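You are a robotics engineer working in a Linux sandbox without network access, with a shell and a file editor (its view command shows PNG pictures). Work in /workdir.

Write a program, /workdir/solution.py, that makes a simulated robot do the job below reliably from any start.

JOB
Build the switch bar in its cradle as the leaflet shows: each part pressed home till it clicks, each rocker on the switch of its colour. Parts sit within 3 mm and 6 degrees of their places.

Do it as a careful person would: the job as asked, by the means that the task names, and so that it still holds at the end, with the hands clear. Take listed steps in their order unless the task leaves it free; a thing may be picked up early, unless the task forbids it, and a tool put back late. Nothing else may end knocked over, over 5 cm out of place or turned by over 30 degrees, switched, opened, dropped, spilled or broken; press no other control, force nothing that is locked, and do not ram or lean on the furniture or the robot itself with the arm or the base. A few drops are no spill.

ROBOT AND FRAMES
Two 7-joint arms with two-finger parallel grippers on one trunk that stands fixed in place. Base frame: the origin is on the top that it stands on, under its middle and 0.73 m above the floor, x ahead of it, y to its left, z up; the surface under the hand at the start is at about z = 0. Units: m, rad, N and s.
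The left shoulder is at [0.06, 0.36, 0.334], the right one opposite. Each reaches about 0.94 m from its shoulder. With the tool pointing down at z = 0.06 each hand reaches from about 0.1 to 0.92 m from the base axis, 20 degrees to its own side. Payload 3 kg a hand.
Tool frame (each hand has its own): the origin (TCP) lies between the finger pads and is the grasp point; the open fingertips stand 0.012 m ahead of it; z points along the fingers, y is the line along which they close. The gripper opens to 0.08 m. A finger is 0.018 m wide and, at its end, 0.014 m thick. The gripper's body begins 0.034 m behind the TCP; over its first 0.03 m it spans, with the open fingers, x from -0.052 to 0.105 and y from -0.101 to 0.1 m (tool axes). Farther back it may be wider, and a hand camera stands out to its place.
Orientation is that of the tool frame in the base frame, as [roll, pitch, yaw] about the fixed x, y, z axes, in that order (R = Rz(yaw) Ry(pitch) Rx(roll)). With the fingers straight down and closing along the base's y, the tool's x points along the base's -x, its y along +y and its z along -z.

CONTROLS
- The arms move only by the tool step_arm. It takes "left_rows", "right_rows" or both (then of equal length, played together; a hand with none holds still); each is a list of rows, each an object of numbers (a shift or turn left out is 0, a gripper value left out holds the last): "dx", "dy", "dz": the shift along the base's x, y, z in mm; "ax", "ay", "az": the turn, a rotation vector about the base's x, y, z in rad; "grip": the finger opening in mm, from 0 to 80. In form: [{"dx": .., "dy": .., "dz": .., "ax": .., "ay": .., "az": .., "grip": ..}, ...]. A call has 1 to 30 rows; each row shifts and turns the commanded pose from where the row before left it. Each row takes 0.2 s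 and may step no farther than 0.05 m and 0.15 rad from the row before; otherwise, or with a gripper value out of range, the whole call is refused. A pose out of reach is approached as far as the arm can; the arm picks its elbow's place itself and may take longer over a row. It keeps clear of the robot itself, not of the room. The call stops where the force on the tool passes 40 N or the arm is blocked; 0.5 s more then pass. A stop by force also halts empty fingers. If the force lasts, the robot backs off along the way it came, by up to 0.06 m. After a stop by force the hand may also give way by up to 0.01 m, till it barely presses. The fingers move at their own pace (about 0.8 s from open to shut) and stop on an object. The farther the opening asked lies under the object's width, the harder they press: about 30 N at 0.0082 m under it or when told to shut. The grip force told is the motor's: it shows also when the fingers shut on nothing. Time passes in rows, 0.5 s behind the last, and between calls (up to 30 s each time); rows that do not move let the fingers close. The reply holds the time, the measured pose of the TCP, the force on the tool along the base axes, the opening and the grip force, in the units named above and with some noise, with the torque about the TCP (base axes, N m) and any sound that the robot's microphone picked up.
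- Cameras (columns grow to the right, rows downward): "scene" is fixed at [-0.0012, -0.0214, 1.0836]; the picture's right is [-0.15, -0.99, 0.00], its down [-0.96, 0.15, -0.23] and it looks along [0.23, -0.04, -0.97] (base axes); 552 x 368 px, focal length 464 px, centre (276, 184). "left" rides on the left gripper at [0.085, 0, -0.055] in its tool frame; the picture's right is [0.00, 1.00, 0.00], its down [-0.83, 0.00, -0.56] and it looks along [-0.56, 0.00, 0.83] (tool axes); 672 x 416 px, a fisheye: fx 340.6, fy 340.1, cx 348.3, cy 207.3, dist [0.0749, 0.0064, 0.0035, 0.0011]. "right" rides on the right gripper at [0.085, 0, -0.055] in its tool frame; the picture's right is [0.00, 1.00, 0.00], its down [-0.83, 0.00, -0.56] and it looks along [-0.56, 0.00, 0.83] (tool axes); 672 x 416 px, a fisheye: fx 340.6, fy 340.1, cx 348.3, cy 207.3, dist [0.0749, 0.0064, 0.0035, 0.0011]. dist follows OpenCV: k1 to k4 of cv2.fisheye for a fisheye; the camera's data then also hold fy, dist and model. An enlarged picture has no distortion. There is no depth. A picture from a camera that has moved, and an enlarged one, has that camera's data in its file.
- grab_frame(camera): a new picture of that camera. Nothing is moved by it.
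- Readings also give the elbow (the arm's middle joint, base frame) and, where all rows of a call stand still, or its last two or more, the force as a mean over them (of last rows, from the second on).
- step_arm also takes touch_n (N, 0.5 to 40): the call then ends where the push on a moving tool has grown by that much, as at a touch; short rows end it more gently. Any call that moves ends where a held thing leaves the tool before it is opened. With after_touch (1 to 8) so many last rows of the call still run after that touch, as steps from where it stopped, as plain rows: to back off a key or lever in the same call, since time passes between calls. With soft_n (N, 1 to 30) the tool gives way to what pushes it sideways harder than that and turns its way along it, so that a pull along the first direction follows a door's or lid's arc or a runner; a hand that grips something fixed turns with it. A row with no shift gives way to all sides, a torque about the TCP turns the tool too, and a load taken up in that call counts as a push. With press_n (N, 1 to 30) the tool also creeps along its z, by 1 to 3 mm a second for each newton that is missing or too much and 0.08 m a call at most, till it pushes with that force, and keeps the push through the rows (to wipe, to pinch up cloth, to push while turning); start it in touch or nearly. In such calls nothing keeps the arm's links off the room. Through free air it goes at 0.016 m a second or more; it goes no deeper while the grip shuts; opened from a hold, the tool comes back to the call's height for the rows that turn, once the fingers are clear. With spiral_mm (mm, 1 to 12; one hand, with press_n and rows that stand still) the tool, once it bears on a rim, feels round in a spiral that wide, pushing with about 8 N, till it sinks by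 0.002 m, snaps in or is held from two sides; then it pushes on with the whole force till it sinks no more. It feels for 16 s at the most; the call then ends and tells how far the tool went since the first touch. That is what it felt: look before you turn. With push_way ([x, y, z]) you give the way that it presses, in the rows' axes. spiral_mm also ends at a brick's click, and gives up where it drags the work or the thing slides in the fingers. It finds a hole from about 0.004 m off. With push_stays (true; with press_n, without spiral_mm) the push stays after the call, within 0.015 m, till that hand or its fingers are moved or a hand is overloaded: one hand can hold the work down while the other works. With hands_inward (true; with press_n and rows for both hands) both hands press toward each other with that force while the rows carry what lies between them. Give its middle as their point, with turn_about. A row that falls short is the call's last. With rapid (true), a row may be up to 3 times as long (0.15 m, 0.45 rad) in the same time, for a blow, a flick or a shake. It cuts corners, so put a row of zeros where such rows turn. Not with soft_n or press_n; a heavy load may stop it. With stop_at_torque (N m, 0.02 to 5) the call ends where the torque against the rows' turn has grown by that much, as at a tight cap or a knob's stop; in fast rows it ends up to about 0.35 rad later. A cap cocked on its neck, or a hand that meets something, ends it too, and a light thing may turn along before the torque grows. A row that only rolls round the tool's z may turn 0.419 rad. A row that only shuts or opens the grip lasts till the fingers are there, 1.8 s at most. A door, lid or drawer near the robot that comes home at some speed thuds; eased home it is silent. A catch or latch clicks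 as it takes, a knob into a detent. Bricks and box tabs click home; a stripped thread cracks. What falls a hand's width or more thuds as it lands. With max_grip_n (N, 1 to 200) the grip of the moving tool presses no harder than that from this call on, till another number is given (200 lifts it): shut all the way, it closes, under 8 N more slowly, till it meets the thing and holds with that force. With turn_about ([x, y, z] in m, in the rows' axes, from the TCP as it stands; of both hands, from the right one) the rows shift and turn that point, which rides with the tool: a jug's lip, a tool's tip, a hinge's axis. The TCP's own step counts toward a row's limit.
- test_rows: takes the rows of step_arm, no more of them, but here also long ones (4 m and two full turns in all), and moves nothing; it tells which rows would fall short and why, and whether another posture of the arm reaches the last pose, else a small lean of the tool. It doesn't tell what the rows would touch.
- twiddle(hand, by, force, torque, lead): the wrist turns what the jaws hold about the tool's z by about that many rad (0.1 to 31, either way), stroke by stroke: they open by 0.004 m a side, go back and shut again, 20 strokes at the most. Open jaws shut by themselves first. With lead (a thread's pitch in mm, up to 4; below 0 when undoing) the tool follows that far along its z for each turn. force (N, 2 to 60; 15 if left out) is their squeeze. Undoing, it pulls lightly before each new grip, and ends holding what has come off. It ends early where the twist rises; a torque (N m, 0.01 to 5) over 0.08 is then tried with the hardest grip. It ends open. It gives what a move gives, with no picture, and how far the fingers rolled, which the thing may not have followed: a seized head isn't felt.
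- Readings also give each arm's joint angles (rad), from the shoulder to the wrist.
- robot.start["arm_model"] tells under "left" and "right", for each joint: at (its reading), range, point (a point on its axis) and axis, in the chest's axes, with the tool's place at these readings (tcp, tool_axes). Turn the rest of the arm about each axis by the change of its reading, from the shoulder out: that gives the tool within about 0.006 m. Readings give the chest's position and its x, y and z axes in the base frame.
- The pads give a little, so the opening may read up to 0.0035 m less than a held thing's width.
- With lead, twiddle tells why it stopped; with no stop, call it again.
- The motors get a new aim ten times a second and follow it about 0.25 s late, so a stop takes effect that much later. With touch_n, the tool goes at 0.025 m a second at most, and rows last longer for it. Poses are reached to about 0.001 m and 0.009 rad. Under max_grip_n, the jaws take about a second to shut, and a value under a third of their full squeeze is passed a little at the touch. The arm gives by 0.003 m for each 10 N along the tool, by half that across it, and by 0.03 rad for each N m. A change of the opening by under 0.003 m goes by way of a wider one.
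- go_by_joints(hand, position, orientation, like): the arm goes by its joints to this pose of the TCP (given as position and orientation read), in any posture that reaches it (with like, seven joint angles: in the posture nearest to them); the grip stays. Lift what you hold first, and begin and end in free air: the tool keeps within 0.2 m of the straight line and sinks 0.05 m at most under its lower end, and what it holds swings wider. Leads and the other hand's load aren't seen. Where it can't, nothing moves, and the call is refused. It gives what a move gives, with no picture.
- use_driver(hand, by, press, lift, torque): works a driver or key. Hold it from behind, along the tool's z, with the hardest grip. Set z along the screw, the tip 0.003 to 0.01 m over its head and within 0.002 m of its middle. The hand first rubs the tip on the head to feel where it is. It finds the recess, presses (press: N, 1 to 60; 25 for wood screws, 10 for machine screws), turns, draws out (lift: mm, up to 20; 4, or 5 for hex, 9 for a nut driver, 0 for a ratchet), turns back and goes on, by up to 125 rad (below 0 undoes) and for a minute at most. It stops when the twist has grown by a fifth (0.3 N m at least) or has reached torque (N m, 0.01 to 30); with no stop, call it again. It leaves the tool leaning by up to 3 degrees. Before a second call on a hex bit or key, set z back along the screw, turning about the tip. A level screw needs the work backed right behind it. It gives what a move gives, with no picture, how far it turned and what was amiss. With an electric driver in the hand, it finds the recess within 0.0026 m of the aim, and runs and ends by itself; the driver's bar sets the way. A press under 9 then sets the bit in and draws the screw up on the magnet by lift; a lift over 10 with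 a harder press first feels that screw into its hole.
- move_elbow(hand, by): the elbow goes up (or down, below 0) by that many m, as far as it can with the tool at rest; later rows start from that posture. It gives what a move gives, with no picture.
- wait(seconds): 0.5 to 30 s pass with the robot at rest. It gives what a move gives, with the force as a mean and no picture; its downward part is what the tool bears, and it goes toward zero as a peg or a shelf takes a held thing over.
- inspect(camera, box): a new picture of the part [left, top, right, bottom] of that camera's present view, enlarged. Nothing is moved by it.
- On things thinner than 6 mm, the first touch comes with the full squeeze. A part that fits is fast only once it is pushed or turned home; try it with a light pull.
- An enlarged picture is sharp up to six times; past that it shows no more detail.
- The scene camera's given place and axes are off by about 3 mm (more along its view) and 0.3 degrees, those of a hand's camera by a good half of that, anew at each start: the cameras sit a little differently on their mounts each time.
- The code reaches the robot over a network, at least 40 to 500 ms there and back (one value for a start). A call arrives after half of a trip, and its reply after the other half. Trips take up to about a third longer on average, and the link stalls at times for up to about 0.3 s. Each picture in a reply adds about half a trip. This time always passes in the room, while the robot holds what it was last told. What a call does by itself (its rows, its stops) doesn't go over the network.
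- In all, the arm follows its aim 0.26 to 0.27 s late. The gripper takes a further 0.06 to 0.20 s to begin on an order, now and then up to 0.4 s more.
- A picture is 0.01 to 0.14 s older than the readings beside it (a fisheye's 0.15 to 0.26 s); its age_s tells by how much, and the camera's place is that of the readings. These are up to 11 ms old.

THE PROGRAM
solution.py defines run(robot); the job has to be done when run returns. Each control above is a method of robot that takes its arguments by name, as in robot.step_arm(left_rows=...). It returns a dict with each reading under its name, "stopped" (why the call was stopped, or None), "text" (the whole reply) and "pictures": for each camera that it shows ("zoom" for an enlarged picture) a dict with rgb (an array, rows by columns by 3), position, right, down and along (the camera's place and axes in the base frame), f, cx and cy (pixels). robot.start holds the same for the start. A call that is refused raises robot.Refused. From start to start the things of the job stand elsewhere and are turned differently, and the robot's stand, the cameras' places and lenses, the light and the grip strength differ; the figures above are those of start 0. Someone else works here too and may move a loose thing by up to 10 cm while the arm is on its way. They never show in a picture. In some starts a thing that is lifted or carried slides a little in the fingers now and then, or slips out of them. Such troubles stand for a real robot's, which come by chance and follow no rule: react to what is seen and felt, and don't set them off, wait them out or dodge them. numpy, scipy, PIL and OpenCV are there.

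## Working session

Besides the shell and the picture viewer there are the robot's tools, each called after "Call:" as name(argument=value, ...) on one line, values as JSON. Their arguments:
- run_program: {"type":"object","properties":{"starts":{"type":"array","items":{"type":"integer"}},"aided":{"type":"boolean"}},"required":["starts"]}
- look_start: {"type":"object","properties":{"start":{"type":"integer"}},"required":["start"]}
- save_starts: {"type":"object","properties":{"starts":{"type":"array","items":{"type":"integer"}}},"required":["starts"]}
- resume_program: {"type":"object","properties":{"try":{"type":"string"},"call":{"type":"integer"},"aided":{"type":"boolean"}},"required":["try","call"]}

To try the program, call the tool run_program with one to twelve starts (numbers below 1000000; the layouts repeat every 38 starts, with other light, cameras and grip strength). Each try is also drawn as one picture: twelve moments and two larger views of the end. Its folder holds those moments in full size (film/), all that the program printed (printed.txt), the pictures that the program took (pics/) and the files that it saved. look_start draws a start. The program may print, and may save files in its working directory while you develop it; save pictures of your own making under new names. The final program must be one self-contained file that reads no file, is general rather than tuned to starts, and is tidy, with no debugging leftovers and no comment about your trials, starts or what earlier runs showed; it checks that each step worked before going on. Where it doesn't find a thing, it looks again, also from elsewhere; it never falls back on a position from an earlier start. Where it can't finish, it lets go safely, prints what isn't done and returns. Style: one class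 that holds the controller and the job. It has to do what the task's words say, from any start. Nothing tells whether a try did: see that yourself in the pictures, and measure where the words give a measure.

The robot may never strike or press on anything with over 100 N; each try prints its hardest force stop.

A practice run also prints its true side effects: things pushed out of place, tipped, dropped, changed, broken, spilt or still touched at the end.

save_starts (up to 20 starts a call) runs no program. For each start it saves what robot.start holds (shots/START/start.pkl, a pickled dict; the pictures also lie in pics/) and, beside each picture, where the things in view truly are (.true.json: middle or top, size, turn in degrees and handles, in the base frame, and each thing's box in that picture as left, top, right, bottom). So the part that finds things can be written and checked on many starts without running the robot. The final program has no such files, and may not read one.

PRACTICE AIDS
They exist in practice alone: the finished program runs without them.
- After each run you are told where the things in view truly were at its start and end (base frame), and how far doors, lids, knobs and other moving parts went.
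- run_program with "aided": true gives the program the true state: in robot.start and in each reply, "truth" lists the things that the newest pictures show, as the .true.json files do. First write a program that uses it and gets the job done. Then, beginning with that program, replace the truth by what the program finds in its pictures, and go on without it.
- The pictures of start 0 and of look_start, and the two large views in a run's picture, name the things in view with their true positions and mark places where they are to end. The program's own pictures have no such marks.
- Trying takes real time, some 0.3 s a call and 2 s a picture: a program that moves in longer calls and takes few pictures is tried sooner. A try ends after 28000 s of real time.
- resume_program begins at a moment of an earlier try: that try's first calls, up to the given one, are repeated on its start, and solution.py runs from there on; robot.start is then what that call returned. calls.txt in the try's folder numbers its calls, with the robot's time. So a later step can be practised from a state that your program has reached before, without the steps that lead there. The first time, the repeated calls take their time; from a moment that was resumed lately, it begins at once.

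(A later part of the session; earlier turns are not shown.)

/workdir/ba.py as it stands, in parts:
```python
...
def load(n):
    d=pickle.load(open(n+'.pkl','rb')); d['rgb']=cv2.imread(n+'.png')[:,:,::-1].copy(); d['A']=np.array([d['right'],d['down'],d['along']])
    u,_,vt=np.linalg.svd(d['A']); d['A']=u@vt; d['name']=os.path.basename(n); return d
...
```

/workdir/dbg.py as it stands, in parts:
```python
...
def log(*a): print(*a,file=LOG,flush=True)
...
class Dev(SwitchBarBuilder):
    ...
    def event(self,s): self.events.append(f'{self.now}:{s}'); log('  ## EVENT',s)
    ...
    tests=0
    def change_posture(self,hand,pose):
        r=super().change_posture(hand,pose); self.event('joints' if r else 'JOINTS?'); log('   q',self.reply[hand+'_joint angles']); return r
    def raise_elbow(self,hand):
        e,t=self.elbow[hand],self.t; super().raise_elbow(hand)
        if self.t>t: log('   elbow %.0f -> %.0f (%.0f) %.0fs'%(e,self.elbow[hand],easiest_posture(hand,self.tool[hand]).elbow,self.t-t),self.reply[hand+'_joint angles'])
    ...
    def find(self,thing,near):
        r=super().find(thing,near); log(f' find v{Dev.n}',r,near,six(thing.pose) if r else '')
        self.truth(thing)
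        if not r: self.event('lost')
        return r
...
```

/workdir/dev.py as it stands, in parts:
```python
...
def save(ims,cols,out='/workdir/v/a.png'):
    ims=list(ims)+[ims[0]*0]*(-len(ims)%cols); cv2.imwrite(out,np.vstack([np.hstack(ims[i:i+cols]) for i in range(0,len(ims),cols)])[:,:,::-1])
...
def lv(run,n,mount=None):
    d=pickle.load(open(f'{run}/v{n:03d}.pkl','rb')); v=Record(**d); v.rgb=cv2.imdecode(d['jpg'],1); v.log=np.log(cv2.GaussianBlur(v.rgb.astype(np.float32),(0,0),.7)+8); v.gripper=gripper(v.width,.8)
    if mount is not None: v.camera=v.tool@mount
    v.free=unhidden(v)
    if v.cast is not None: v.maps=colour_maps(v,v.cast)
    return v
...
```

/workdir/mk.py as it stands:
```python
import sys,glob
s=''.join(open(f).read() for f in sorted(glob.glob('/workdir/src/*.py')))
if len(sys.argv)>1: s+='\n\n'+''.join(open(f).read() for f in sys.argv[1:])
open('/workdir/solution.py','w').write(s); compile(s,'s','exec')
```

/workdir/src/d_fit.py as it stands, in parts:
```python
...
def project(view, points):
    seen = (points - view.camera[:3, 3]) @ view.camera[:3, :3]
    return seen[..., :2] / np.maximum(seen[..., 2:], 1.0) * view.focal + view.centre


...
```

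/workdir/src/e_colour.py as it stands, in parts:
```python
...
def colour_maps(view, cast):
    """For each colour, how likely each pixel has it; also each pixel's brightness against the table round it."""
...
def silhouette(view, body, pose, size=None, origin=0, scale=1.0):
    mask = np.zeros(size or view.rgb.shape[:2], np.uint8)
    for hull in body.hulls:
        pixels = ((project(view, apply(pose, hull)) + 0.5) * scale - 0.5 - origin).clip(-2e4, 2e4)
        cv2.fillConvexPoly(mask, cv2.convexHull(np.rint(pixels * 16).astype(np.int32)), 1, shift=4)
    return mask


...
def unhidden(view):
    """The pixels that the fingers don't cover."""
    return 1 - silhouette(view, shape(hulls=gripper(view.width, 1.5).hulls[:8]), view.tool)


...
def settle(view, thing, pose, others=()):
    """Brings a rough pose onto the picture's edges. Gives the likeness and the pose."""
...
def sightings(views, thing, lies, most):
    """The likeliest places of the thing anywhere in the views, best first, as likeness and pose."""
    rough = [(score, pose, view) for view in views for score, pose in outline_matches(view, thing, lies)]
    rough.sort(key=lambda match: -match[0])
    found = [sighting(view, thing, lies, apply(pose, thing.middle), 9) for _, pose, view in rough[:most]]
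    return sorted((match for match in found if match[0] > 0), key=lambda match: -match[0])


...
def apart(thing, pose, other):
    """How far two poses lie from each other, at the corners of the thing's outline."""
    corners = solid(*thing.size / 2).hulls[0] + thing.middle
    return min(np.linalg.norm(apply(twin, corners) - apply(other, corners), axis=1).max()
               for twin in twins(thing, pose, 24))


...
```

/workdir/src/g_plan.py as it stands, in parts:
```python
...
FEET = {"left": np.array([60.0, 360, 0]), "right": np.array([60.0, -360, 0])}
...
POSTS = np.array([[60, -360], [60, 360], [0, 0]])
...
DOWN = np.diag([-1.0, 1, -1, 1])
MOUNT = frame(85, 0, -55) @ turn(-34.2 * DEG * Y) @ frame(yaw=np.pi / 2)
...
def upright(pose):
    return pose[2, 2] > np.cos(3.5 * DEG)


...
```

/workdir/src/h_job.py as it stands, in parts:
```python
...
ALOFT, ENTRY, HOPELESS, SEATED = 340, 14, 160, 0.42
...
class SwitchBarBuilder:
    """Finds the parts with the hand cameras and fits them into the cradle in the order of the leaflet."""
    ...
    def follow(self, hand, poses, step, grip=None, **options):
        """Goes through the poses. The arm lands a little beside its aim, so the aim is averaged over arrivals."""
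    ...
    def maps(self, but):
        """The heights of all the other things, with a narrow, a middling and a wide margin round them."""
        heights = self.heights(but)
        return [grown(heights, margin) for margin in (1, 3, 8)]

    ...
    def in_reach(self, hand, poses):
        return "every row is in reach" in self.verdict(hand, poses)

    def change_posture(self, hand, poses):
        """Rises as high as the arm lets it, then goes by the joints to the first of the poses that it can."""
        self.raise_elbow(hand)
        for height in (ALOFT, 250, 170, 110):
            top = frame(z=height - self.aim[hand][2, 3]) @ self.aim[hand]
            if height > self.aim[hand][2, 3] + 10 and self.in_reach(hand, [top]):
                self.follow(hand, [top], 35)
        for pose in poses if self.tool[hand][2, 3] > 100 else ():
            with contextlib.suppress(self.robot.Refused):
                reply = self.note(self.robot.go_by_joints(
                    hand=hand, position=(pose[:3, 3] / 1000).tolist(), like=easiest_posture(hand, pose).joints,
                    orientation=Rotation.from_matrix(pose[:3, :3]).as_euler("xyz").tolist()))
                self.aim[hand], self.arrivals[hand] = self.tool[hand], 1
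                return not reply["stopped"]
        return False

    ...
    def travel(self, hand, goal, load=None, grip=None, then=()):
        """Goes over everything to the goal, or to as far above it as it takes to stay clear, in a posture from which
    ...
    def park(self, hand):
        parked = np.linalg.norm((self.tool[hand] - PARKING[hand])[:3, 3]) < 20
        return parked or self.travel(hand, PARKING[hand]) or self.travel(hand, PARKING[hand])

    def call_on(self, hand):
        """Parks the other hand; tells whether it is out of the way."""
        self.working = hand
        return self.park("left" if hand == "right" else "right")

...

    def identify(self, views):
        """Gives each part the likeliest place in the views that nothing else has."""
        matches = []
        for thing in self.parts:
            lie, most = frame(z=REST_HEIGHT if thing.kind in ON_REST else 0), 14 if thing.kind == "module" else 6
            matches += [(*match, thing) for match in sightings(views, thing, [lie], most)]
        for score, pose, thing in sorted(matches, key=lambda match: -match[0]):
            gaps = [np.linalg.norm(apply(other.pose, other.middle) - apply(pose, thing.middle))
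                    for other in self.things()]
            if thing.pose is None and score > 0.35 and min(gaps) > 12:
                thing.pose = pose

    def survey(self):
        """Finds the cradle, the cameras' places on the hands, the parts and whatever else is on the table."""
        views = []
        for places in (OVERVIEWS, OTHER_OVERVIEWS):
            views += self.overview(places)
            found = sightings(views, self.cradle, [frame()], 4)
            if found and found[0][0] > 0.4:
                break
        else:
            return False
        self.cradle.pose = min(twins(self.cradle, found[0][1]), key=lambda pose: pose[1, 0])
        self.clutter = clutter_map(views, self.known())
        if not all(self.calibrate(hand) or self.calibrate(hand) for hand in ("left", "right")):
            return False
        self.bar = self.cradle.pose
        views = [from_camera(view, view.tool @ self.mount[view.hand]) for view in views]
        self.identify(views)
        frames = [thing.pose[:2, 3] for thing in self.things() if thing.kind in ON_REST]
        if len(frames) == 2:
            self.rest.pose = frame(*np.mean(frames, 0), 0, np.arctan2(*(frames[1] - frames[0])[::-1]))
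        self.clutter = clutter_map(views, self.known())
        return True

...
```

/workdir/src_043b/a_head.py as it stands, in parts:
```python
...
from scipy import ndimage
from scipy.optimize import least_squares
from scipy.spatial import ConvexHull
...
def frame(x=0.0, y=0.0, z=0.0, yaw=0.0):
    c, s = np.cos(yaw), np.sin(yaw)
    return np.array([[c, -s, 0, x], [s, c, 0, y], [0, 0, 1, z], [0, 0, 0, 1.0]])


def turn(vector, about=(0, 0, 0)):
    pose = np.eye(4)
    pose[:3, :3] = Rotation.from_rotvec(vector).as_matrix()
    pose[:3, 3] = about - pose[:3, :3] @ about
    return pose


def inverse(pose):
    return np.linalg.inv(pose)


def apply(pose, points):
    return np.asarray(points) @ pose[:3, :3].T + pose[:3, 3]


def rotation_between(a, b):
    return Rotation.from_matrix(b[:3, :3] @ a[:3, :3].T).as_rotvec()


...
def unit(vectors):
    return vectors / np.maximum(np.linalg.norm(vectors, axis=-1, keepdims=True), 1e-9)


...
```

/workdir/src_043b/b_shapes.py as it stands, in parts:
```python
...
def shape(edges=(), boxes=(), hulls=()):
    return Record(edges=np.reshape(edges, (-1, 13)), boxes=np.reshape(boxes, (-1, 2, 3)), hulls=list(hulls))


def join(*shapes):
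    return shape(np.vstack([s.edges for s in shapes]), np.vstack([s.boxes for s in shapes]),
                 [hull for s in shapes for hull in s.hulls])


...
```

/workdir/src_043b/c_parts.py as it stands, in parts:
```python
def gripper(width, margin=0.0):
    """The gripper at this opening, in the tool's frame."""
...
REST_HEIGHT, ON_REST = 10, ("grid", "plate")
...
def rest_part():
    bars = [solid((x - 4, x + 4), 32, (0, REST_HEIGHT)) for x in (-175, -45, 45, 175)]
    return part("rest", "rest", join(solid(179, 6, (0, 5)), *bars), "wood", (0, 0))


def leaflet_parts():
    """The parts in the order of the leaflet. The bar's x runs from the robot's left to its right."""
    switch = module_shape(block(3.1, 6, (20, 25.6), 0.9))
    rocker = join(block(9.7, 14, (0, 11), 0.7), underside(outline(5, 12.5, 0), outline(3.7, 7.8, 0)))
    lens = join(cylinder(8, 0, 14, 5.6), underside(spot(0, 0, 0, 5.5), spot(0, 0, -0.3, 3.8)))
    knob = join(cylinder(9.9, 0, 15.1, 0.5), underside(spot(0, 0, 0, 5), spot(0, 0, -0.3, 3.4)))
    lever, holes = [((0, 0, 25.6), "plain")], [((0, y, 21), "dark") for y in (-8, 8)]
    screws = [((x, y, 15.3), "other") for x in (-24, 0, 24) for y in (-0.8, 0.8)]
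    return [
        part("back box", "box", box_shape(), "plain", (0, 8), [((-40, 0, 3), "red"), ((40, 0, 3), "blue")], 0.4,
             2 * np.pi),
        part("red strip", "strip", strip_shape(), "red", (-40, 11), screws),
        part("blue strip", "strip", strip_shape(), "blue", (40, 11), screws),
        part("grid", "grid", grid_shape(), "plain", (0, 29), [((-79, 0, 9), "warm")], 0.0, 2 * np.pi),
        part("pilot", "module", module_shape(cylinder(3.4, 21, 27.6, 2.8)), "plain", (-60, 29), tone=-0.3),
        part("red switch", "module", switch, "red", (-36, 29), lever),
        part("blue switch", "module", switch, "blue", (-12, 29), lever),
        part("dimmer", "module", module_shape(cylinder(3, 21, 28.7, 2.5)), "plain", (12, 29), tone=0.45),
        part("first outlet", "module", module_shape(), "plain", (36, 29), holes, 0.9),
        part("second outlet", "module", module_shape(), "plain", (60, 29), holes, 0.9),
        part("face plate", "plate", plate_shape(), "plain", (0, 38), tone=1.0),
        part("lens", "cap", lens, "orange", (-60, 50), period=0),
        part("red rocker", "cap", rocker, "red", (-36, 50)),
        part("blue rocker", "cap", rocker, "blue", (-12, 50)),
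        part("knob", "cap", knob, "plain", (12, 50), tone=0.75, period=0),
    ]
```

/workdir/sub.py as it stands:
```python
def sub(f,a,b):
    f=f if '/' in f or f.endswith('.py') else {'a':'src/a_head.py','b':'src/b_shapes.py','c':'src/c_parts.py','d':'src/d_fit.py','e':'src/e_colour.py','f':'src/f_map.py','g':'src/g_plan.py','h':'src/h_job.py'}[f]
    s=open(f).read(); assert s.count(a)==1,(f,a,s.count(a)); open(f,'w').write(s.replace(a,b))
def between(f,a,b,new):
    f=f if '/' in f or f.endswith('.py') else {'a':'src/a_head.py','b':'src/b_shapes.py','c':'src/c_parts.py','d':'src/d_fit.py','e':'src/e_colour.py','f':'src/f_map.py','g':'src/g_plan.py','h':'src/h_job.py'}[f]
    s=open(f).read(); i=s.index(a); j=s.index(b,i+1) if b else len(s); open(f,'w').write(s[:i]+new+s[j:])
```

```bash
cd /workdir; cat > t26.py <<'E'
from dev import *
import json
from multiprocessing import Pool
def truth(s):
    out={}
    for c in('scene','left','right'):
        t=json.load(open(f'shots/{s%38}/pics/000_{c}.true.json')); t=t['things'] if isinstance(t,dict) else t
        for x in t: out[(x['name'],tuple(x['centre']))]=x
    return out
def views_of(r):
    st=pickle.load(open(r+'/state_back_box.pkl','rb')); vs=[]
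    for n in range(1,7):
        v=lv(r,n); v.camera=v.tool@st['mount'][v.hand]; v.maps=colour_maps(v,st['cast'][v.hand]); vs.append(v)
    return st,vs
def one(r):
    st,vs=views_of(r); P={p.name:p for p in leaflet_parts()}; S={p.name:p for p in st['parts']}; rows=[]
    for name in('pilot','dimmer','first outlet','second outlet'):
        if S[name].pose is None: rows.append(f'{name} NONE'); continue
        pose=S[name].pose
        for v in vs:
            px=project(v,apply(pose,P[name].corners))
            if not((px>0).all() and (px<v.rgb.shape[0]).all()): continue
            m=(silhouette(v,P[name].body,pose)&v.free)>0
            if m.sum()<300: continue
            sc=[settle(v,P[k],pose)[0] for k in('pilot','dimmer','first outlet')]
            rows.append((name,v.hand[0],np.percentile(v.maps['tone'][m],[20,50,70,98]).round(2),np.round(sc,2)))
    return r,rows
if __name__=='__main__':
    rs=sorted(os.path.dirname(f) for f in glob.glob('runs/0*/state_back_box.pkl'))
    res=Pool(2).map(one,rs); pickle.dump(res,open('v/t26.pkl','wb'))
    for r,rows in res:
        print(r[5:],' | '.join(x if isinstance(x,str) else f"{x[0][0]}{x[1]} t{x[2][2]:.2f} "+'/'.join('%.0f'%(100*s) for s in x[3]) for x in rows if isinstance(x,str) or x[0][0] in 'pd'))
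E
OMP_NUM_THREADS=1 python t26.py
```

```text
021_start0 pr t-0.01 80/61/11 | dr t0.61 26/87/33 | dl t0.66 24/83/34
024_start0 pr t0.01 80/63/11 | dr t0.61 26/87/33 | dl t0.64 24/85/34
025_start1 pl t-0.05 84/56/10 | dr t0.56 27/86/29 | dl t0.55 27/87/30
025_start2 pr t-0.14 92/48/9 | dr t0.69 22/75/34 | dl t0.68 21/74/31
025_start3 pr t0.05 67/61/11 | pl t0.17 53/75/13 | dr t0.51 29/91/28 | dl t0.59 26/89/31
025_start4 pr t0.07 70/66/11 | pl t0.07 71/69/12 | dl t0.62 24/82/30
026_start1 pl t-0.05 85/56/10 | dr t0.56 27/86/30 | dl t0.55 27/85/30
026_start10 pl t0.00 76/61/10 | pl t-0.11 83/47/9 | dl t0.52 30/88/28
026_start13 pr t0.09 59/62/11 | pl t0.18 50/69/13 | dl t0.56 29/88/30 | dl t0.65 23/79/33
026_start14 pr t-0.16 65/32/9 | pr t0.01 75/60/10 | pl t0.06 72/69/12 | pl t-0.13 89/48/9 | dr t0.57 28/79/30
026_start15 pl t0.04 73/65/11 | pl t-0.19 95/42/9 | dl t0.55 29/87/30
026_start17 pl t-0.07 87/55/10 | dl t0.56 28/87/30
026_start20 pl t-0.11 85/47/9 | pl t-0.15 91/45/9 | dl t0.53 30/86/29
026_start5 pl t-0.23 96/39/8 | dr t0.54 28/90/30 | dr t0.54 28/90/29 | dl t0.69 22/79/35 | dl t0.35 40/55/18
026_start6 pr t-0.05 68/45/8 | pl t-0.03 77/55/9 | dr t0.56 27/90/30 | dl t0.65 25/84/33
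026_start7 pr t-0.20 93/40/8 | pl t-0.02 80/59/11 | dr t0.54 28/87/28 | dr t0.58 26/88/31
026_start8 pl t-0.10 89/52/10 | dl t0.53 28/89/29
026_start9 pr t-0.23 75/31/6 | pr t0.09 64/66/12 | dl t0.55 26/76/30
031_start12 pr t-0.12 71/38/7 | pl t-0.08 83/51/9 | dr t0.53 28/91/29 | dl t0.58 26/85/29
031_start13 pr t0.09 58/61/10 | pl t0.17 52/70/13 | dl t0.56 29/88/30 | dl t0.66 24/83/33
031_start18 pr t-0.19 83/38/8 | pr t0.03 76/66/11 | dr t0.73 21/76/37 | dr t0.79 20/71/38
031_start19 pr t-0.02 80/59/10 | dr t0.64 18/65/42 | dr t0.59 25/87/31 | dl t0.55 27/91/31 | dl t0.63 25/88/33
031_start33 pr t0.11 58/64/11 | pl t0.15 63/79/14 | dr t0.58 25/81/30 | dr t0.63 25/85/32 | dl t0.64 24/82/32 | dl t0.62 25/85/31
031_start35 pl t-0.12 90/49/9 | dl t0.49 33/93/28
031_start36 pl t-0.04 81/54/10 | dl t0.57 28/90/31
031_start9 pr t-0.23 74/31/6 | pr t0.09 65/66/12 | dl t0.55 26/78/30
032_start14 pr t-0.01 80/60/11 | pl t0.02 78/65/11 | pl t-0.16 92/45/9 | dr t0.57 28/86/30
032_start16 pl t-0.16 91/44/9 | dr t0.54 29/87/30
032_start17 pl t-0.13 91/49/9 | dl t0.57 29/87/31
032_start18 pr t-0.22 80/35/7 | pr t-0.01 80/62/11 | dr t0.73 21/77/37 | dr t0.79 20/72/38
032_start19 pr t0.03 76/64/11 | pl t0.06 73/69/12 | dr t0.59 26/89/32 | dl t0.55 28/90/30
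032_start33 pr t0.04 74/65/11 | pl t0.10 69/75/13 | dr t0.59 26/87/30 | dl t0.62 25/85/32 | dl t0.61 25/84/31
032_start36 pl t-0.11 84/47/9 | dl t0.58 26/88/31
032_start4 pr t0.01 78/62/11 | pl t0.03 77/66/11 | dl t0.63 25/83/32 | dl t0.63 24/82/31
032_start5 pl t-0.14 90/47/9 | dr t0.59 21/71/35 | dr t0.54 28/92/30 | dl t0.67 23/82/34 | dl t0.66 23/83/33
032_start9 pr t-0.25 68/27/6 | pr t0.13 56/74/12 | dl t0.55 27/76/30
034_start14 pr t-0.01 80/61/11 | pl t0.02 78/65/11 | pl t-0.16 90/45/9 | dr t0.56 27/87/31
034_start18 pr t-0.22 81/34/7 | pr t-0.01 80/61/11 | dr t0.73 21/76/37 | dr t0.79 20/72/38
034_start21 pr t-0.02 81/59/10 | dr t0.53 29/91/29 | dl t0.61 25/86/32 | dl t0.59 25/82/29
034_start22 pr t-0.20 90/40/8 | pr t0.01 79/63/11 | dr t0.63 23/84/32 | dl t0.59 25/85/32 | dl t0.62 24/80/31
034_start23 pl t-0.08 88/54/10 | dl t0.58 26/87/32 | dl t0.63 24/86/32
034_start24 pl t-0.12 91/51/9 | dr t0.53 29/91/29 | dl t0.59 26/86/31
034_start25 pr t-0.13 88/47/9 | dl t0.55 27/87/30 | dl t0.55 27/85/29
034_start26 pl t-0.07 78/49/9 | pl t-0.17 93/45/9 | dr t0.57 27/86/30 | dr t0.51 29/89/28
034_start27 pl t0.03 70/61/10 | pl t-0.22 81/35/7 | dl t0.55 29/92/31
034_start36 pl t-0.12 85/46/9 | dl t0.57 27/88/31
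043_start11 pl t-0.17 92/43/9 | dr t0.56 27/87/29
043_start14 pr t-0.01 79/61/11 | pl t0.02 79/65/11 | pl t-0.17 88/43/8 | dr t0.57 29/85/31
043_start23 pl t-0.07 86/55/10 | dl t0.58 27/87/31 | dl t0.63 24/85/32
043_start28 pl t-0.01 76/58/10 | dr t0.55 27/90/30 | dl t0.57 26/90/31
043_start29 pr t-0.00 80/63/11 | pl t0.12 61/68/11 | dr t0.59 22/75/37 | dr t0.53 28/90/29 | dl t0.57 26/87/30 | dl t0.59 25/86/30
043_start30 pr t-0.15 94/47/9 | dl t0.55 28/82/29
043_start31 pr t-0.15 93/47/9 | dr t0.55 29/88/30
043_start32 pl t-0.27 94/35/8 | dr t0.54 28/88/29 | dl t0.56 27/89/30 | dl t0.58 26/86/30
043_start34 pl t-0.17 93/44/9 | dr t0.58 26/83/31 | dl t0.60 26/88/32
043_start37 pr t0.07 71/70/12 | pl t0.13 65/75/13 | dl t0.59 25/84/30
047_start76 pr t0.09 70/72/13 | dr t0.61 25/85/33 | dl t0.72 22/77/36
047_start78 pr t-0.12 90/51/9 | dr t0.56 27/88/30 | dl t0.60 25/86/31
047_start79 pr t0.00 76/59/10 | pl t0.04 70/63/11 | dr t0.53 27/87/28 | dl t0.60 26/89/32
```

```bash
cd /workdir; cat > t27.py <<'E'
from t26 import *
def two(r):
    st,vs=views_of(r); P={p.name:p for p in leaflet_parts()}; rows=[]
    def add(kind,name,v,pose):
        px=project(v,apply(pose,P[name].corners))
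        if not((px>0).all() and (px<v.rgb.shape[0]).all()): return
        m=(silhouette(v,P[name].body,pose)&v.free)>0
        if m.sum()>200: rows.append((kind,name.split()[-1],r,np.percentile(v.maps['tone'][m],[30,50,70])))
    for p in st['parts']:
        if p.tone is not None and p.pose is not None:
            for v in vs: add('over',p.name,v,p.pose)
    for f in sorted(glob.glob(r+'/v*.pkl')):
        d=pickle.load(open(f,'rb'))
        if d.get('by')=='look_closely' and P[d['now']].tone is not None:
            pose=[p[1] for p in d['parts'] if p[0]==d['now']][0]
            if not upright(pose): continue
            v=lv(r,int(f[-7:-4]))
            if settle(v,P[d['now']],pose)[0]>.3: add('close',d['now'],v,pose)
    return rows
if __name__=='__main__':
    rs=sorted(os.path.dirname(f) for f in glob.glob('runs/0[34]*/state_back_box.pkl'))
    rows=sum(Pool(2).map(two,rs),[])
    for name in 'pilot dimmer outlet knob box grid plate'.split():
        for kind in('over','close'):
            a=np.array([x[3] for x in rows if x[0]==kind and x[1]==name])
            print(name,kind,len(a),*[f'p{q}: '+str(np.percentile(a[:,i],[0,10,50,90,100])) for i,q in enumerate((30,50,70))])
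E
OMP_NUM_THREADS=1 python t27.py
```

```text
pilot over 64 p30: [-0.43 -0.34 -0.12 -0.02  0.05] p50: [-0.32 -0.23 -0.08  0.07  0.13] p70: [-0.27 -0.2  -0.02  0.1   0.17]
pilot close 42 p30: [-1.03 -0.96 -0.72 -0.39 -0.22] p50: [-0.44 -0.33 -0.22 -0.    0.17] p70: [-0.28 -0.24 -0.16  0.15  0.24]
dimmer over 78 p30: [-0.2   0.16  0.42  0.5   0.66] p50: [0.47 0.5  0.54 0.63 0.76] p70: [0.49 0.54 0.58 0.66 0.79]
dimmer close 41 p30: [-0.25 -0.1   0.11  0.25  0.75] p50: [0.21 0.32 0.4  0.56 0.88] p70: [0.32 0.42 0.47 0.61 0.91]
outlet over 171 p30: [0.14 0.45 0.77 0.91 1.01] p50: [0.24 0.81 0.96 1.05 1.15] p70: [0.46 0.87 0.99 1.08 1.17]
outlet close 93 p30: [0.   0.23 0.5  0.8  0.95] p50: [0.46 0.8  0.89 0.99 1.14] p70: [0.78 0.88 0.96 1.06 1.17]
knob over 89 p30: [0.1  0.23 0.48 0.75 0.8 ] p50: [0.48 0.69 0.8  0.87 0.92] p70: [0.66 0.72 0.82 0.89 0.93]
knob close 45 p30: [0.03 0.08 0.31 0.6  0.88] p50: [0.34 0.52 0.69 0.87 0.96] p70: [0.59 0.68 0.79 0.91 0.97]
box over 59 p30: [-0.11 -0.    0.14  0.2   0.22] p50: [0.2  0.27 0.35 0.4  0.43] p70: [0.39 0.42 0.47 0.54 0.57]
box close 41 p30: [-0.12 -0.    0.08  0.16  0.17] p50: [0.17 0.2  0.3  0.35 0.37] p70: [0.28 0.35 0.43 0.48 0.61]
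grid over 34 p30: [0.02 0.05 0.09 0.14 0.18] p50: [0.1  0.11 0.14 0.21 0.22] p70: [0.14 0.14 0.18 0.25 0.27]
grid close 40 p30: [-0.04 -0.    0.04  0.09  0.14] p50: [0.07 0.08 0.13 0.17 0.21] p70: [0.14 0.16 0.2  0.24 0.28]
plate over 31 p30: [0.64 0.86 0.92 1.01 1.02] p50: [0.72 0.92 1.   1.07 1.13] p70: [0.77 0.96 1.05 1.11 1.18]
plate close 28 p30: [0.87 0.9  0.96 1.04 1.13] p50: [0.91 0.94 1.01 1.1  1.21] p70: [0.97 0.99 1.06 1.18 1.37]
```

```bash
cd /workdir; cat >> dev.py <<'E'
def plain_view(f,hand,cast=None,fix=None,width=80):
    import json
    c=json.load(open(f[:-4]+'.json')); cam=np.eye(4); cam[:3,:3]=np.array([c['right'],c['down'],c['along']]).T; cam[:3,3]=np.array(c['position'])*1000
    u,_,vt=np.linalg.svd(cam[:3,:3]); cam[:3,:3]=u@vt; rgb=cv2.imread(f)[:,:,::-1].copy(); tool=cam@inverse(MOUNT)
    v=Record(hand=hand,rgb=rgb,tool=tool,camera=cam if fix is None else tool@fix,focal=c['f'],centre=np.array([c['cx'],c['cy']])-.5,width=width,gripper=gripper(width,.8),log=np.log(cv2.GaussianBlur(rgb.astype(np.float32),(0,0),.7)+8)); v.free=unhidden(v)
    if cast is not None: v.maps=colour_maps(v,cast)
    return v
E
cat > t28.py <<'E'
from dev import *
st=pickle.load(open('runs/047_start76/state_back_box.pkl','rb'))
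vs=[plain_view(f'runs/045_start76/pics/{n:03d}_zoom.png',h,st['cast'][h],st['mount'][h]) for n,h in zip((7,11,14,18,24,28),['right']*4+['left']*2)]
for t in leaflet_parts():
    if t.name in('pilot','dimmer','first outlet','knob'):
        print(t.name,[(round(float(s),2),*np.rint(p[:2,3]).astype(int).tolist()) for s,p in sightings(vs,t,[frame()],14 if t.kind=='module' else 6)])
save([cv2.resize(v.rgb,(500,500)) for v in vs],3)
E
python t28.py
```

```text
pilot [(0.69, 224, -20), (0.4, 224, -19), (0.24, 214, 30), (0.22, 214, 31), (0.15, 369, 183), (0.15, 282, 128), (0.14, 369, 183), (0.14, 283, 128), (0.13, 283, 128), (0.1, 477, -214), (0.1, 478, -215), (0.09, 550, 326), (0.09, 500, -215), (0.09, 499, -214)]
dimmer [(0.89, 224, -19), (0.84, 214, 30), (0.77, 214, 31), (0.73, 224, -20), (0.38, 369, 183), (0.37, 282, 128), (0.33, 283, 127), (0.32, 283, 128), (0.31, 369, 183), (0.29, 549, 324), (0.27, 283, 127), (0.27, 477, -214), (0.26, 478, -215), (0.2, 500, -215)]
first outlet [(0.92, 282, 128), (0.92, 369, 183), (0.82, 369, 183), (0.82, 283, 128), (0.76, 283, 128), (0.35, 214, 31), (0.33, 214, 30), (0.24, 477, -214), (0.23, 478, -215), (0.21, 477, -57), (0.2, 500, -215), (0.19, 499, -214), (0.19, 225, -19), (0.13, 225, -20)]
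knob [(0.98, 246, -413), (0.39, 473, -214), (0.29, 504, 160), (0.27, 473, 160), (0.25, 504, 166), (0.24, 473, 166)]
```

View /workdir/v/a.png

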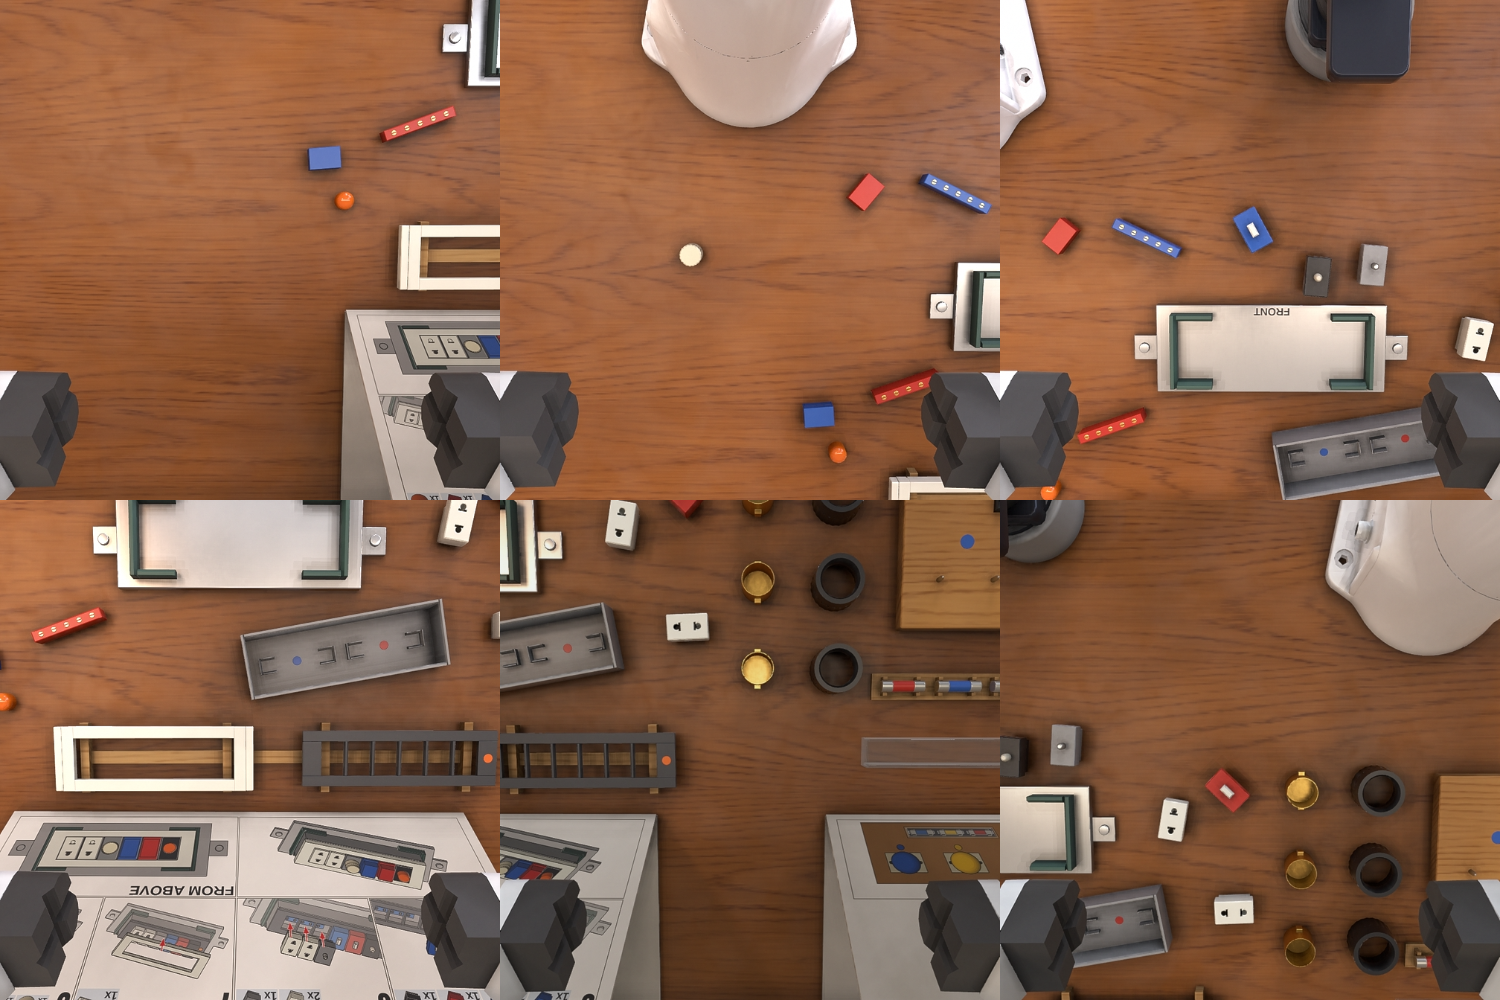

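```bash
cd /workdir; python - <<'E'
from sub import *
sub('c','[((-40, 0, 3), "red"), ((40, 0, 3), "blue")], 0.4,\n             2 * np.pi)','[((-40, 0, 3), "red"), ((40, 0, 3), "blue")], 0.45,\n             2 * np.pi)')
sub('c','[((-79, 0, 9), "warm")], 0.0,','[((-79, 0, 9), "warm")], 0.15,')
sub('c','tone=-0.3)','tone=-0.1)')
sub('c','(12, 29), tone=0.45)','(12, 29), tone=0.53)')
sub('c','(36, 29), holes, 0.9)','(36, 29), holes, 0.97)')
sub('c','(60, 29), holes, 0.9)','(60, 29), holes, 0.97)')
sub('c','tone=0.75, period=0','tone=0.8, period=0')
sub('a','import least_squares','import least_squares, linear_sum_assignment')
between('h','    def identify(self','    def survey(self','''    def identify(self, views):
        """Shares out the places in the views among the parts, in the way that suits them best all together."""
        places, matches = [], {}
        for row, thing in enumerate(self.parts):
            lie, most = frame(z=REST_HEIGHT if thing.kind in ON_REST else 0), 14 if thing.kind == "module" else 6
            for score, pose in sightings(views, thing, [lie], most):
                middle = apply(pose, thing.middle)
                column = [np.linalg.norm(place - middle) < 12 for place in places + [middle]].index(True)
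                places += [middle] * (column == len(places))
                matches.setdefault((row, column), (score, pose))
        scores = np.zeros((len(self.parts), len(places)))
        for cell, (score, _) in matches.items():
            scores[cell] = max(0, score - 0.35)
        for cell in zip(*linear_sum_assignment(scores, maximize=True)):
            if scores[cell]:
                self.parts[cell[0]].pose = matches[cell][1]

''')
E
cat > t29.py <<'E'
from t26 import *
def ident(st,vs):
    j=SwitchBarBuilder.__new__(SwitchBarBuilder); j.cradle=st['cradle']; j.rest=rest_part(); j.parts=leaflet_parts(); j.identify(vs); return j.parts
def chk(r):
    if r=='x':
        st=pickle.load(open('runs/047_start76/state_back_box.pkl','rb'))
        vs=[plain_view(f'runs/045_start76/pics/{n:03d}_zoom.png',h,st['cast'][h],st['mount'][h]) for n,h in zip((7,11,14,18,24,28),['right']*4+['left']*2)]
    else: st,vs=views_of(r)
    out=[]
    for p,q in zip(ident(st,vs),st['parts']):
        olds=[o.pose for o in st['parts'] if o.name.split()[-1]=='outlet'] if 'outlet' in p.name else [q.pose]
        if p.pose is None: out.append(p.name+(' none' if q.pose is not None else ' none(old too)'))
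        elif not any(o is not None and apart(p,p.pose,o)<2.5 for o in olds): out.append(f'{p.name} {p.pose[:2,3]} old {None if q.pose is None else q.pose[:2,3]}')
    return r,out
if __name__=='__main__':
    rs=['x']+sorted(os.path.dirname(f) for f in glob.glob('runs/0*/state_back_box.pkl'))
    for r,o in Pool(2).imap(chk,rs): print(r,o) if o or r=='x' else 0
    print(len(rs))
E
time OMP_NUM_THREADS=1 python t29.py
cat > solution.py <<'E'
def run(robot):
    def tests():
        out=[]
        for rows in ([{'dz':5}],[{'dz':70}],[{'dz':240}],[{'dx':30,'dy':15}],[{}]):
            t=robot.test_rows(right_rows=rows)['text']; out.append('ok' if 'every row' in t else t[t.find('('):][:75])
        return out
    for k in range(7):
        r=robot.step_arm(right_rows=[{'az':-.075,'dx':-2.5,'dz':-2}]*3+[{}])
        print(r['right_position'],r['right_joint angles'],[l for l in r['text'].split('\n') if 'reach' in l or 'stop' in l],tests())
E
```

```text
x []
runs/026_start1 ['pilot [293.32 160.33] old [293.27 157.73]']
runs/034_start36 ['knob [ 366.36 -238.26] old [ 367.27 -240.84]']
runs/043_start28 ['dimmer [203.53  18.2 ] old [201.63  20.18]']
60
real	4m30.725s
user	8m48.569s
sys	0m1.223s
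```

Call:
resume_program(try="runs/045_start78", call=284, aided=true)

```text
start 78: the program ran to its end; ended at 557 s after 42 calls; force stops 0; side effects: none; picture: runs/048_start78/film.png
truly, at the start (base frame, m): grey back box middle [0.39, -0.04, 0.013], turned 101.0 degrees; red terminal strip middle [0.151, -0.143, 0.008], turned 98.0 degrees; blue terminal strip middle [0.468, -0.314, 0.008], turned 105.0 degrees; black grid middle [0.482, 0.113, 0.015], turned -90.0 degrees; black pilot module middle [0.168, -0.066, 0.014], turned 116.0 degrees; red switch module middle [0.177, 0.215, 0.013], turned 122.0 degrees; blue switch module middle [0.153, 0.123, 0.013], turned -72.0 degrees; grey dimmer module middle [0.165, 0.051, 0.014], turned -77.0 degrees; white outlet module middle [0.23, 0.064, 0.011], turned 8.0 degrees; white outlet module middle [0.109, -0.03, 0.011], turned -165.0 degrees; white face plate middle [0.482, -0.107, 0.015], turned -90.0 degrees; orange lens middle [0.306, -0.238, 0.007], turned -131.0 degrees; red rocker middle [0.369, -0.238, 0.006], turned 108.0 degrees; blue rocker middle [0.395, -0.168, 0.006], turned 118.0 degrees; cream dimmer knob middle [0.253, -0.198, 0.008], turned -137.0 degrees; switch bar leaflet middle [0.647, 0.013, 0.133], turned -90.0 degrees
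truly, at the end (base frame, m): grey back box middle [0.483, -0.056, 0.032], turned -95.0 degrees; blue terminal strip middle [0.48, -0.096, 0.03], turned 85.0 degrees; black grid middle [0.483, -0.056, 0.045], turned -94.0 degrees; black pilot module middle [0.488, 0.003, 0.054], turned 85.0 degrees; red switch module middle [0.485, -0.021, 0.053], turned 85.0 degrees; blue switch module middle [0.484, -0.044, 0.053], turned -95.0 degrees; grey dimmer module middle [0.482, -0.068, 0.054], turned -94.0 degrees; white outlet module middle [0.48, -0.093, 0.056], turned -94.0 degrees; white outlet module middle [0.11, -0.052, 0.011], turned -166.0 degrees; white face plate middle [0.482, -0.108, 0.015], turned -90.0 degrees; orange lens middle [0.306, -0.238, 0.007], turned -131.0 degrees; red rocker middle [0.369, -0.238, 0.006], turned 108.0 degrees; blue rocker middle [0.395, -0.168, 0.006], turned 118.0 degrees; cream dimmer knob middle [0.253, -0.198, 0.008], turned -137.0 degrees; yellow bulb middle [0.435, 0.61, 0.041], turned -90.0 degrees; frame rest middle [0.482, 0.002, 0.005], turned -90.0 degrees
[0.3001, -0.2355, 0.0935] [-0.557, -0.866, 1.632, 2.988, 1.356, 0.77, 0.925] [] ['ok', 'ok', 'ok', 'ok', 'ok']
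[0.2925, -0.2356, 0.0875] [-0.562, -0.885, 1.66, 2.986, 1.365, 0.81, 1.157] [] ['ok', 'ok', 'ok', 'ok', 'ok']
[0.2841, -0.2355, 0.0817] [-0.56, -0.887, 1.677, 2.988, 1.368, 0.836, 1.389] [] ['ok', 'ok', 'ok', 'ok', 'ok']
[0.277, -0.2357, 0.0759] [-0.569, -0.897, 1.698, 2.985, 1.384, 0.871, 1.604] [] ['ok', 'ok', 'ok', 'ok', 'ok']
[0.2698, -0.2357, 0.0694] [-0.583, -0.902, 1.721, 2.985, 1.41, 0.906, 1.815] [] ['ok', 'ok', 'ok', 'ok', 'ok']
[0.2619, -0.2356, 0.063] [-0.593, -0.89, 1.742, 2.988, 1.438, 0.918, 2.023] [] ['ok', 'ok', 'ok', 'ok', 'ok']
[0.2592, -0.2358, 0.0608] [-0.531, -1.206, 1.785, 2.986, 1.587, 1.239, 2.073] ['right hand out of reach, approached as far as the arm can: row 2 (row 2: joint 7 at its end (1 is at the shoulder); short by 0.003 m and 0.07 rad)'] ['ok', '(row 1: joint 4, 7 at its end (1 is at the shoulder); short by 0.058 m and ', '(row 1: joint 4, 7 at its end (1 is at the shoulder); short by 0.228 m and ', "(row 1: the arm would meet the robot's body; short by 0.022 m and 0.0 rad; ", 'ok']
```

```bash
cd /workdir; python - <<'E'
from sub import *
between('h','    def change_posture(self','        for pose in poses if self.tool','''    def work_free(self, hand):
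        """Lifts a cramped arm a little, with such a shift and turn as its joints allow; tells whether it found one."""
        start = self.aim[hand]
        away = np.r_[unit(min(start[:2, 3] - POSTS, key=np.linalg.norm)), 0]
        for lean, twist, out in itertools.product((0, 0.2, -0.2), (0, 0.5, -0.5), (40, 0, -30)):
            pose = frame(*out * away + 45 * Z) @ turn(twist * Z + lean * np.cross(Z, away), start[:3, 3]) @ start
            if self.in_reach(hand, [pose]):
                self.follow(hand, [pose], 8, touch_n=8)
                return True
        return False

    def change_posture(self, hand, poses):
        """Rises as high as the arm lets it, then goes by the joints to the first of the poses that it can."""
        self.raise_elbow(hand)
        for _ in range(5):
            for height in (ALOFT, 250, 170):
                top = frame(z=height - self.aim[hand][2, 3]) @ self.aim[hand]
                if height > self.aim[hand][2, 3] + 10 and self.in_reach(hand, [top]):
                    self.follow(hand, [top], 35)
            if self.tool[hand][2, 3] > 150 or not self.work_free(hand):
                break
''')
sub('dbg.py',"    def raise_elbow(self,hand):","""    def work_free(self,hand):
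        a=self.tool[hand]; self.tests=0; r=super().work_free(hand); self.event('free' if r else 'FREE?'); log('   free',self.tests,(self.tool[hand]-a)[:3,3],rotation_between(a,self.tool[hand]),self.joints[hand]); return r
    def raise_elbow(self,hand):""")
E
cat > e6.py <<'E'
import sys
def run(robot):
    j=Dev(robot); Dev.limit=1e9; rng=np.random.default_rng(int(robot.start['left_position'][0]*1e5)); j.clutter[:]=0; j.clutter[640:]=270; out=[]
    for k in range(16):
        hand=('right','left')[k%2]; s=1 if hand=='right' else -1; j.call_on(hand); Dev.total=0; j.events.clear()
        if k%4<2: a=rng.uniform(-.5,1.1); goal=FEET[hand][:2]+rng.uniform(190,270)*np.array([np.cos(a),s*np.sin(a)])
        else: a=rng.uniform(-1.1,.9); goal=rng.uniform(120,200)*np.array([np.cos(a),s*np.sin(a)])
        yaw=rng.uniform(-2.6,2.6); start=frame(330,-150*s,110,yaw)@DOWN
        if not j.travel(hand,start): out.append('nostart'); continue
        tw=rng.choice([-1,1])*rng.uniform(.5,3); path=[frame(*((1-t)*start[:2,3]+t*goal),110-35*t,yaw+tw*t)@DOWN for t in np.linspace(0,1,21)[1:]]
        n=0
        for n in range(0,20,2):
            if not j.follow(hand,path[n:n+2],30): break
        log('CRAMP',hand,n,j.tool[hand][:3,3],j.joints[hand]); j.events.clear(); t=j.t
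        ok=j.park(hand); log('PARK',ok,j.t-t,j.events); out.append(f'{n}:{"ok" if ok else "STUCK"}'+''.join(' '+e[1:] for e in j.events))
        if not ok: break
    print(' | '.join(out))
E
python mk.py dbg.py e6.py
```

```text
(no output)
```

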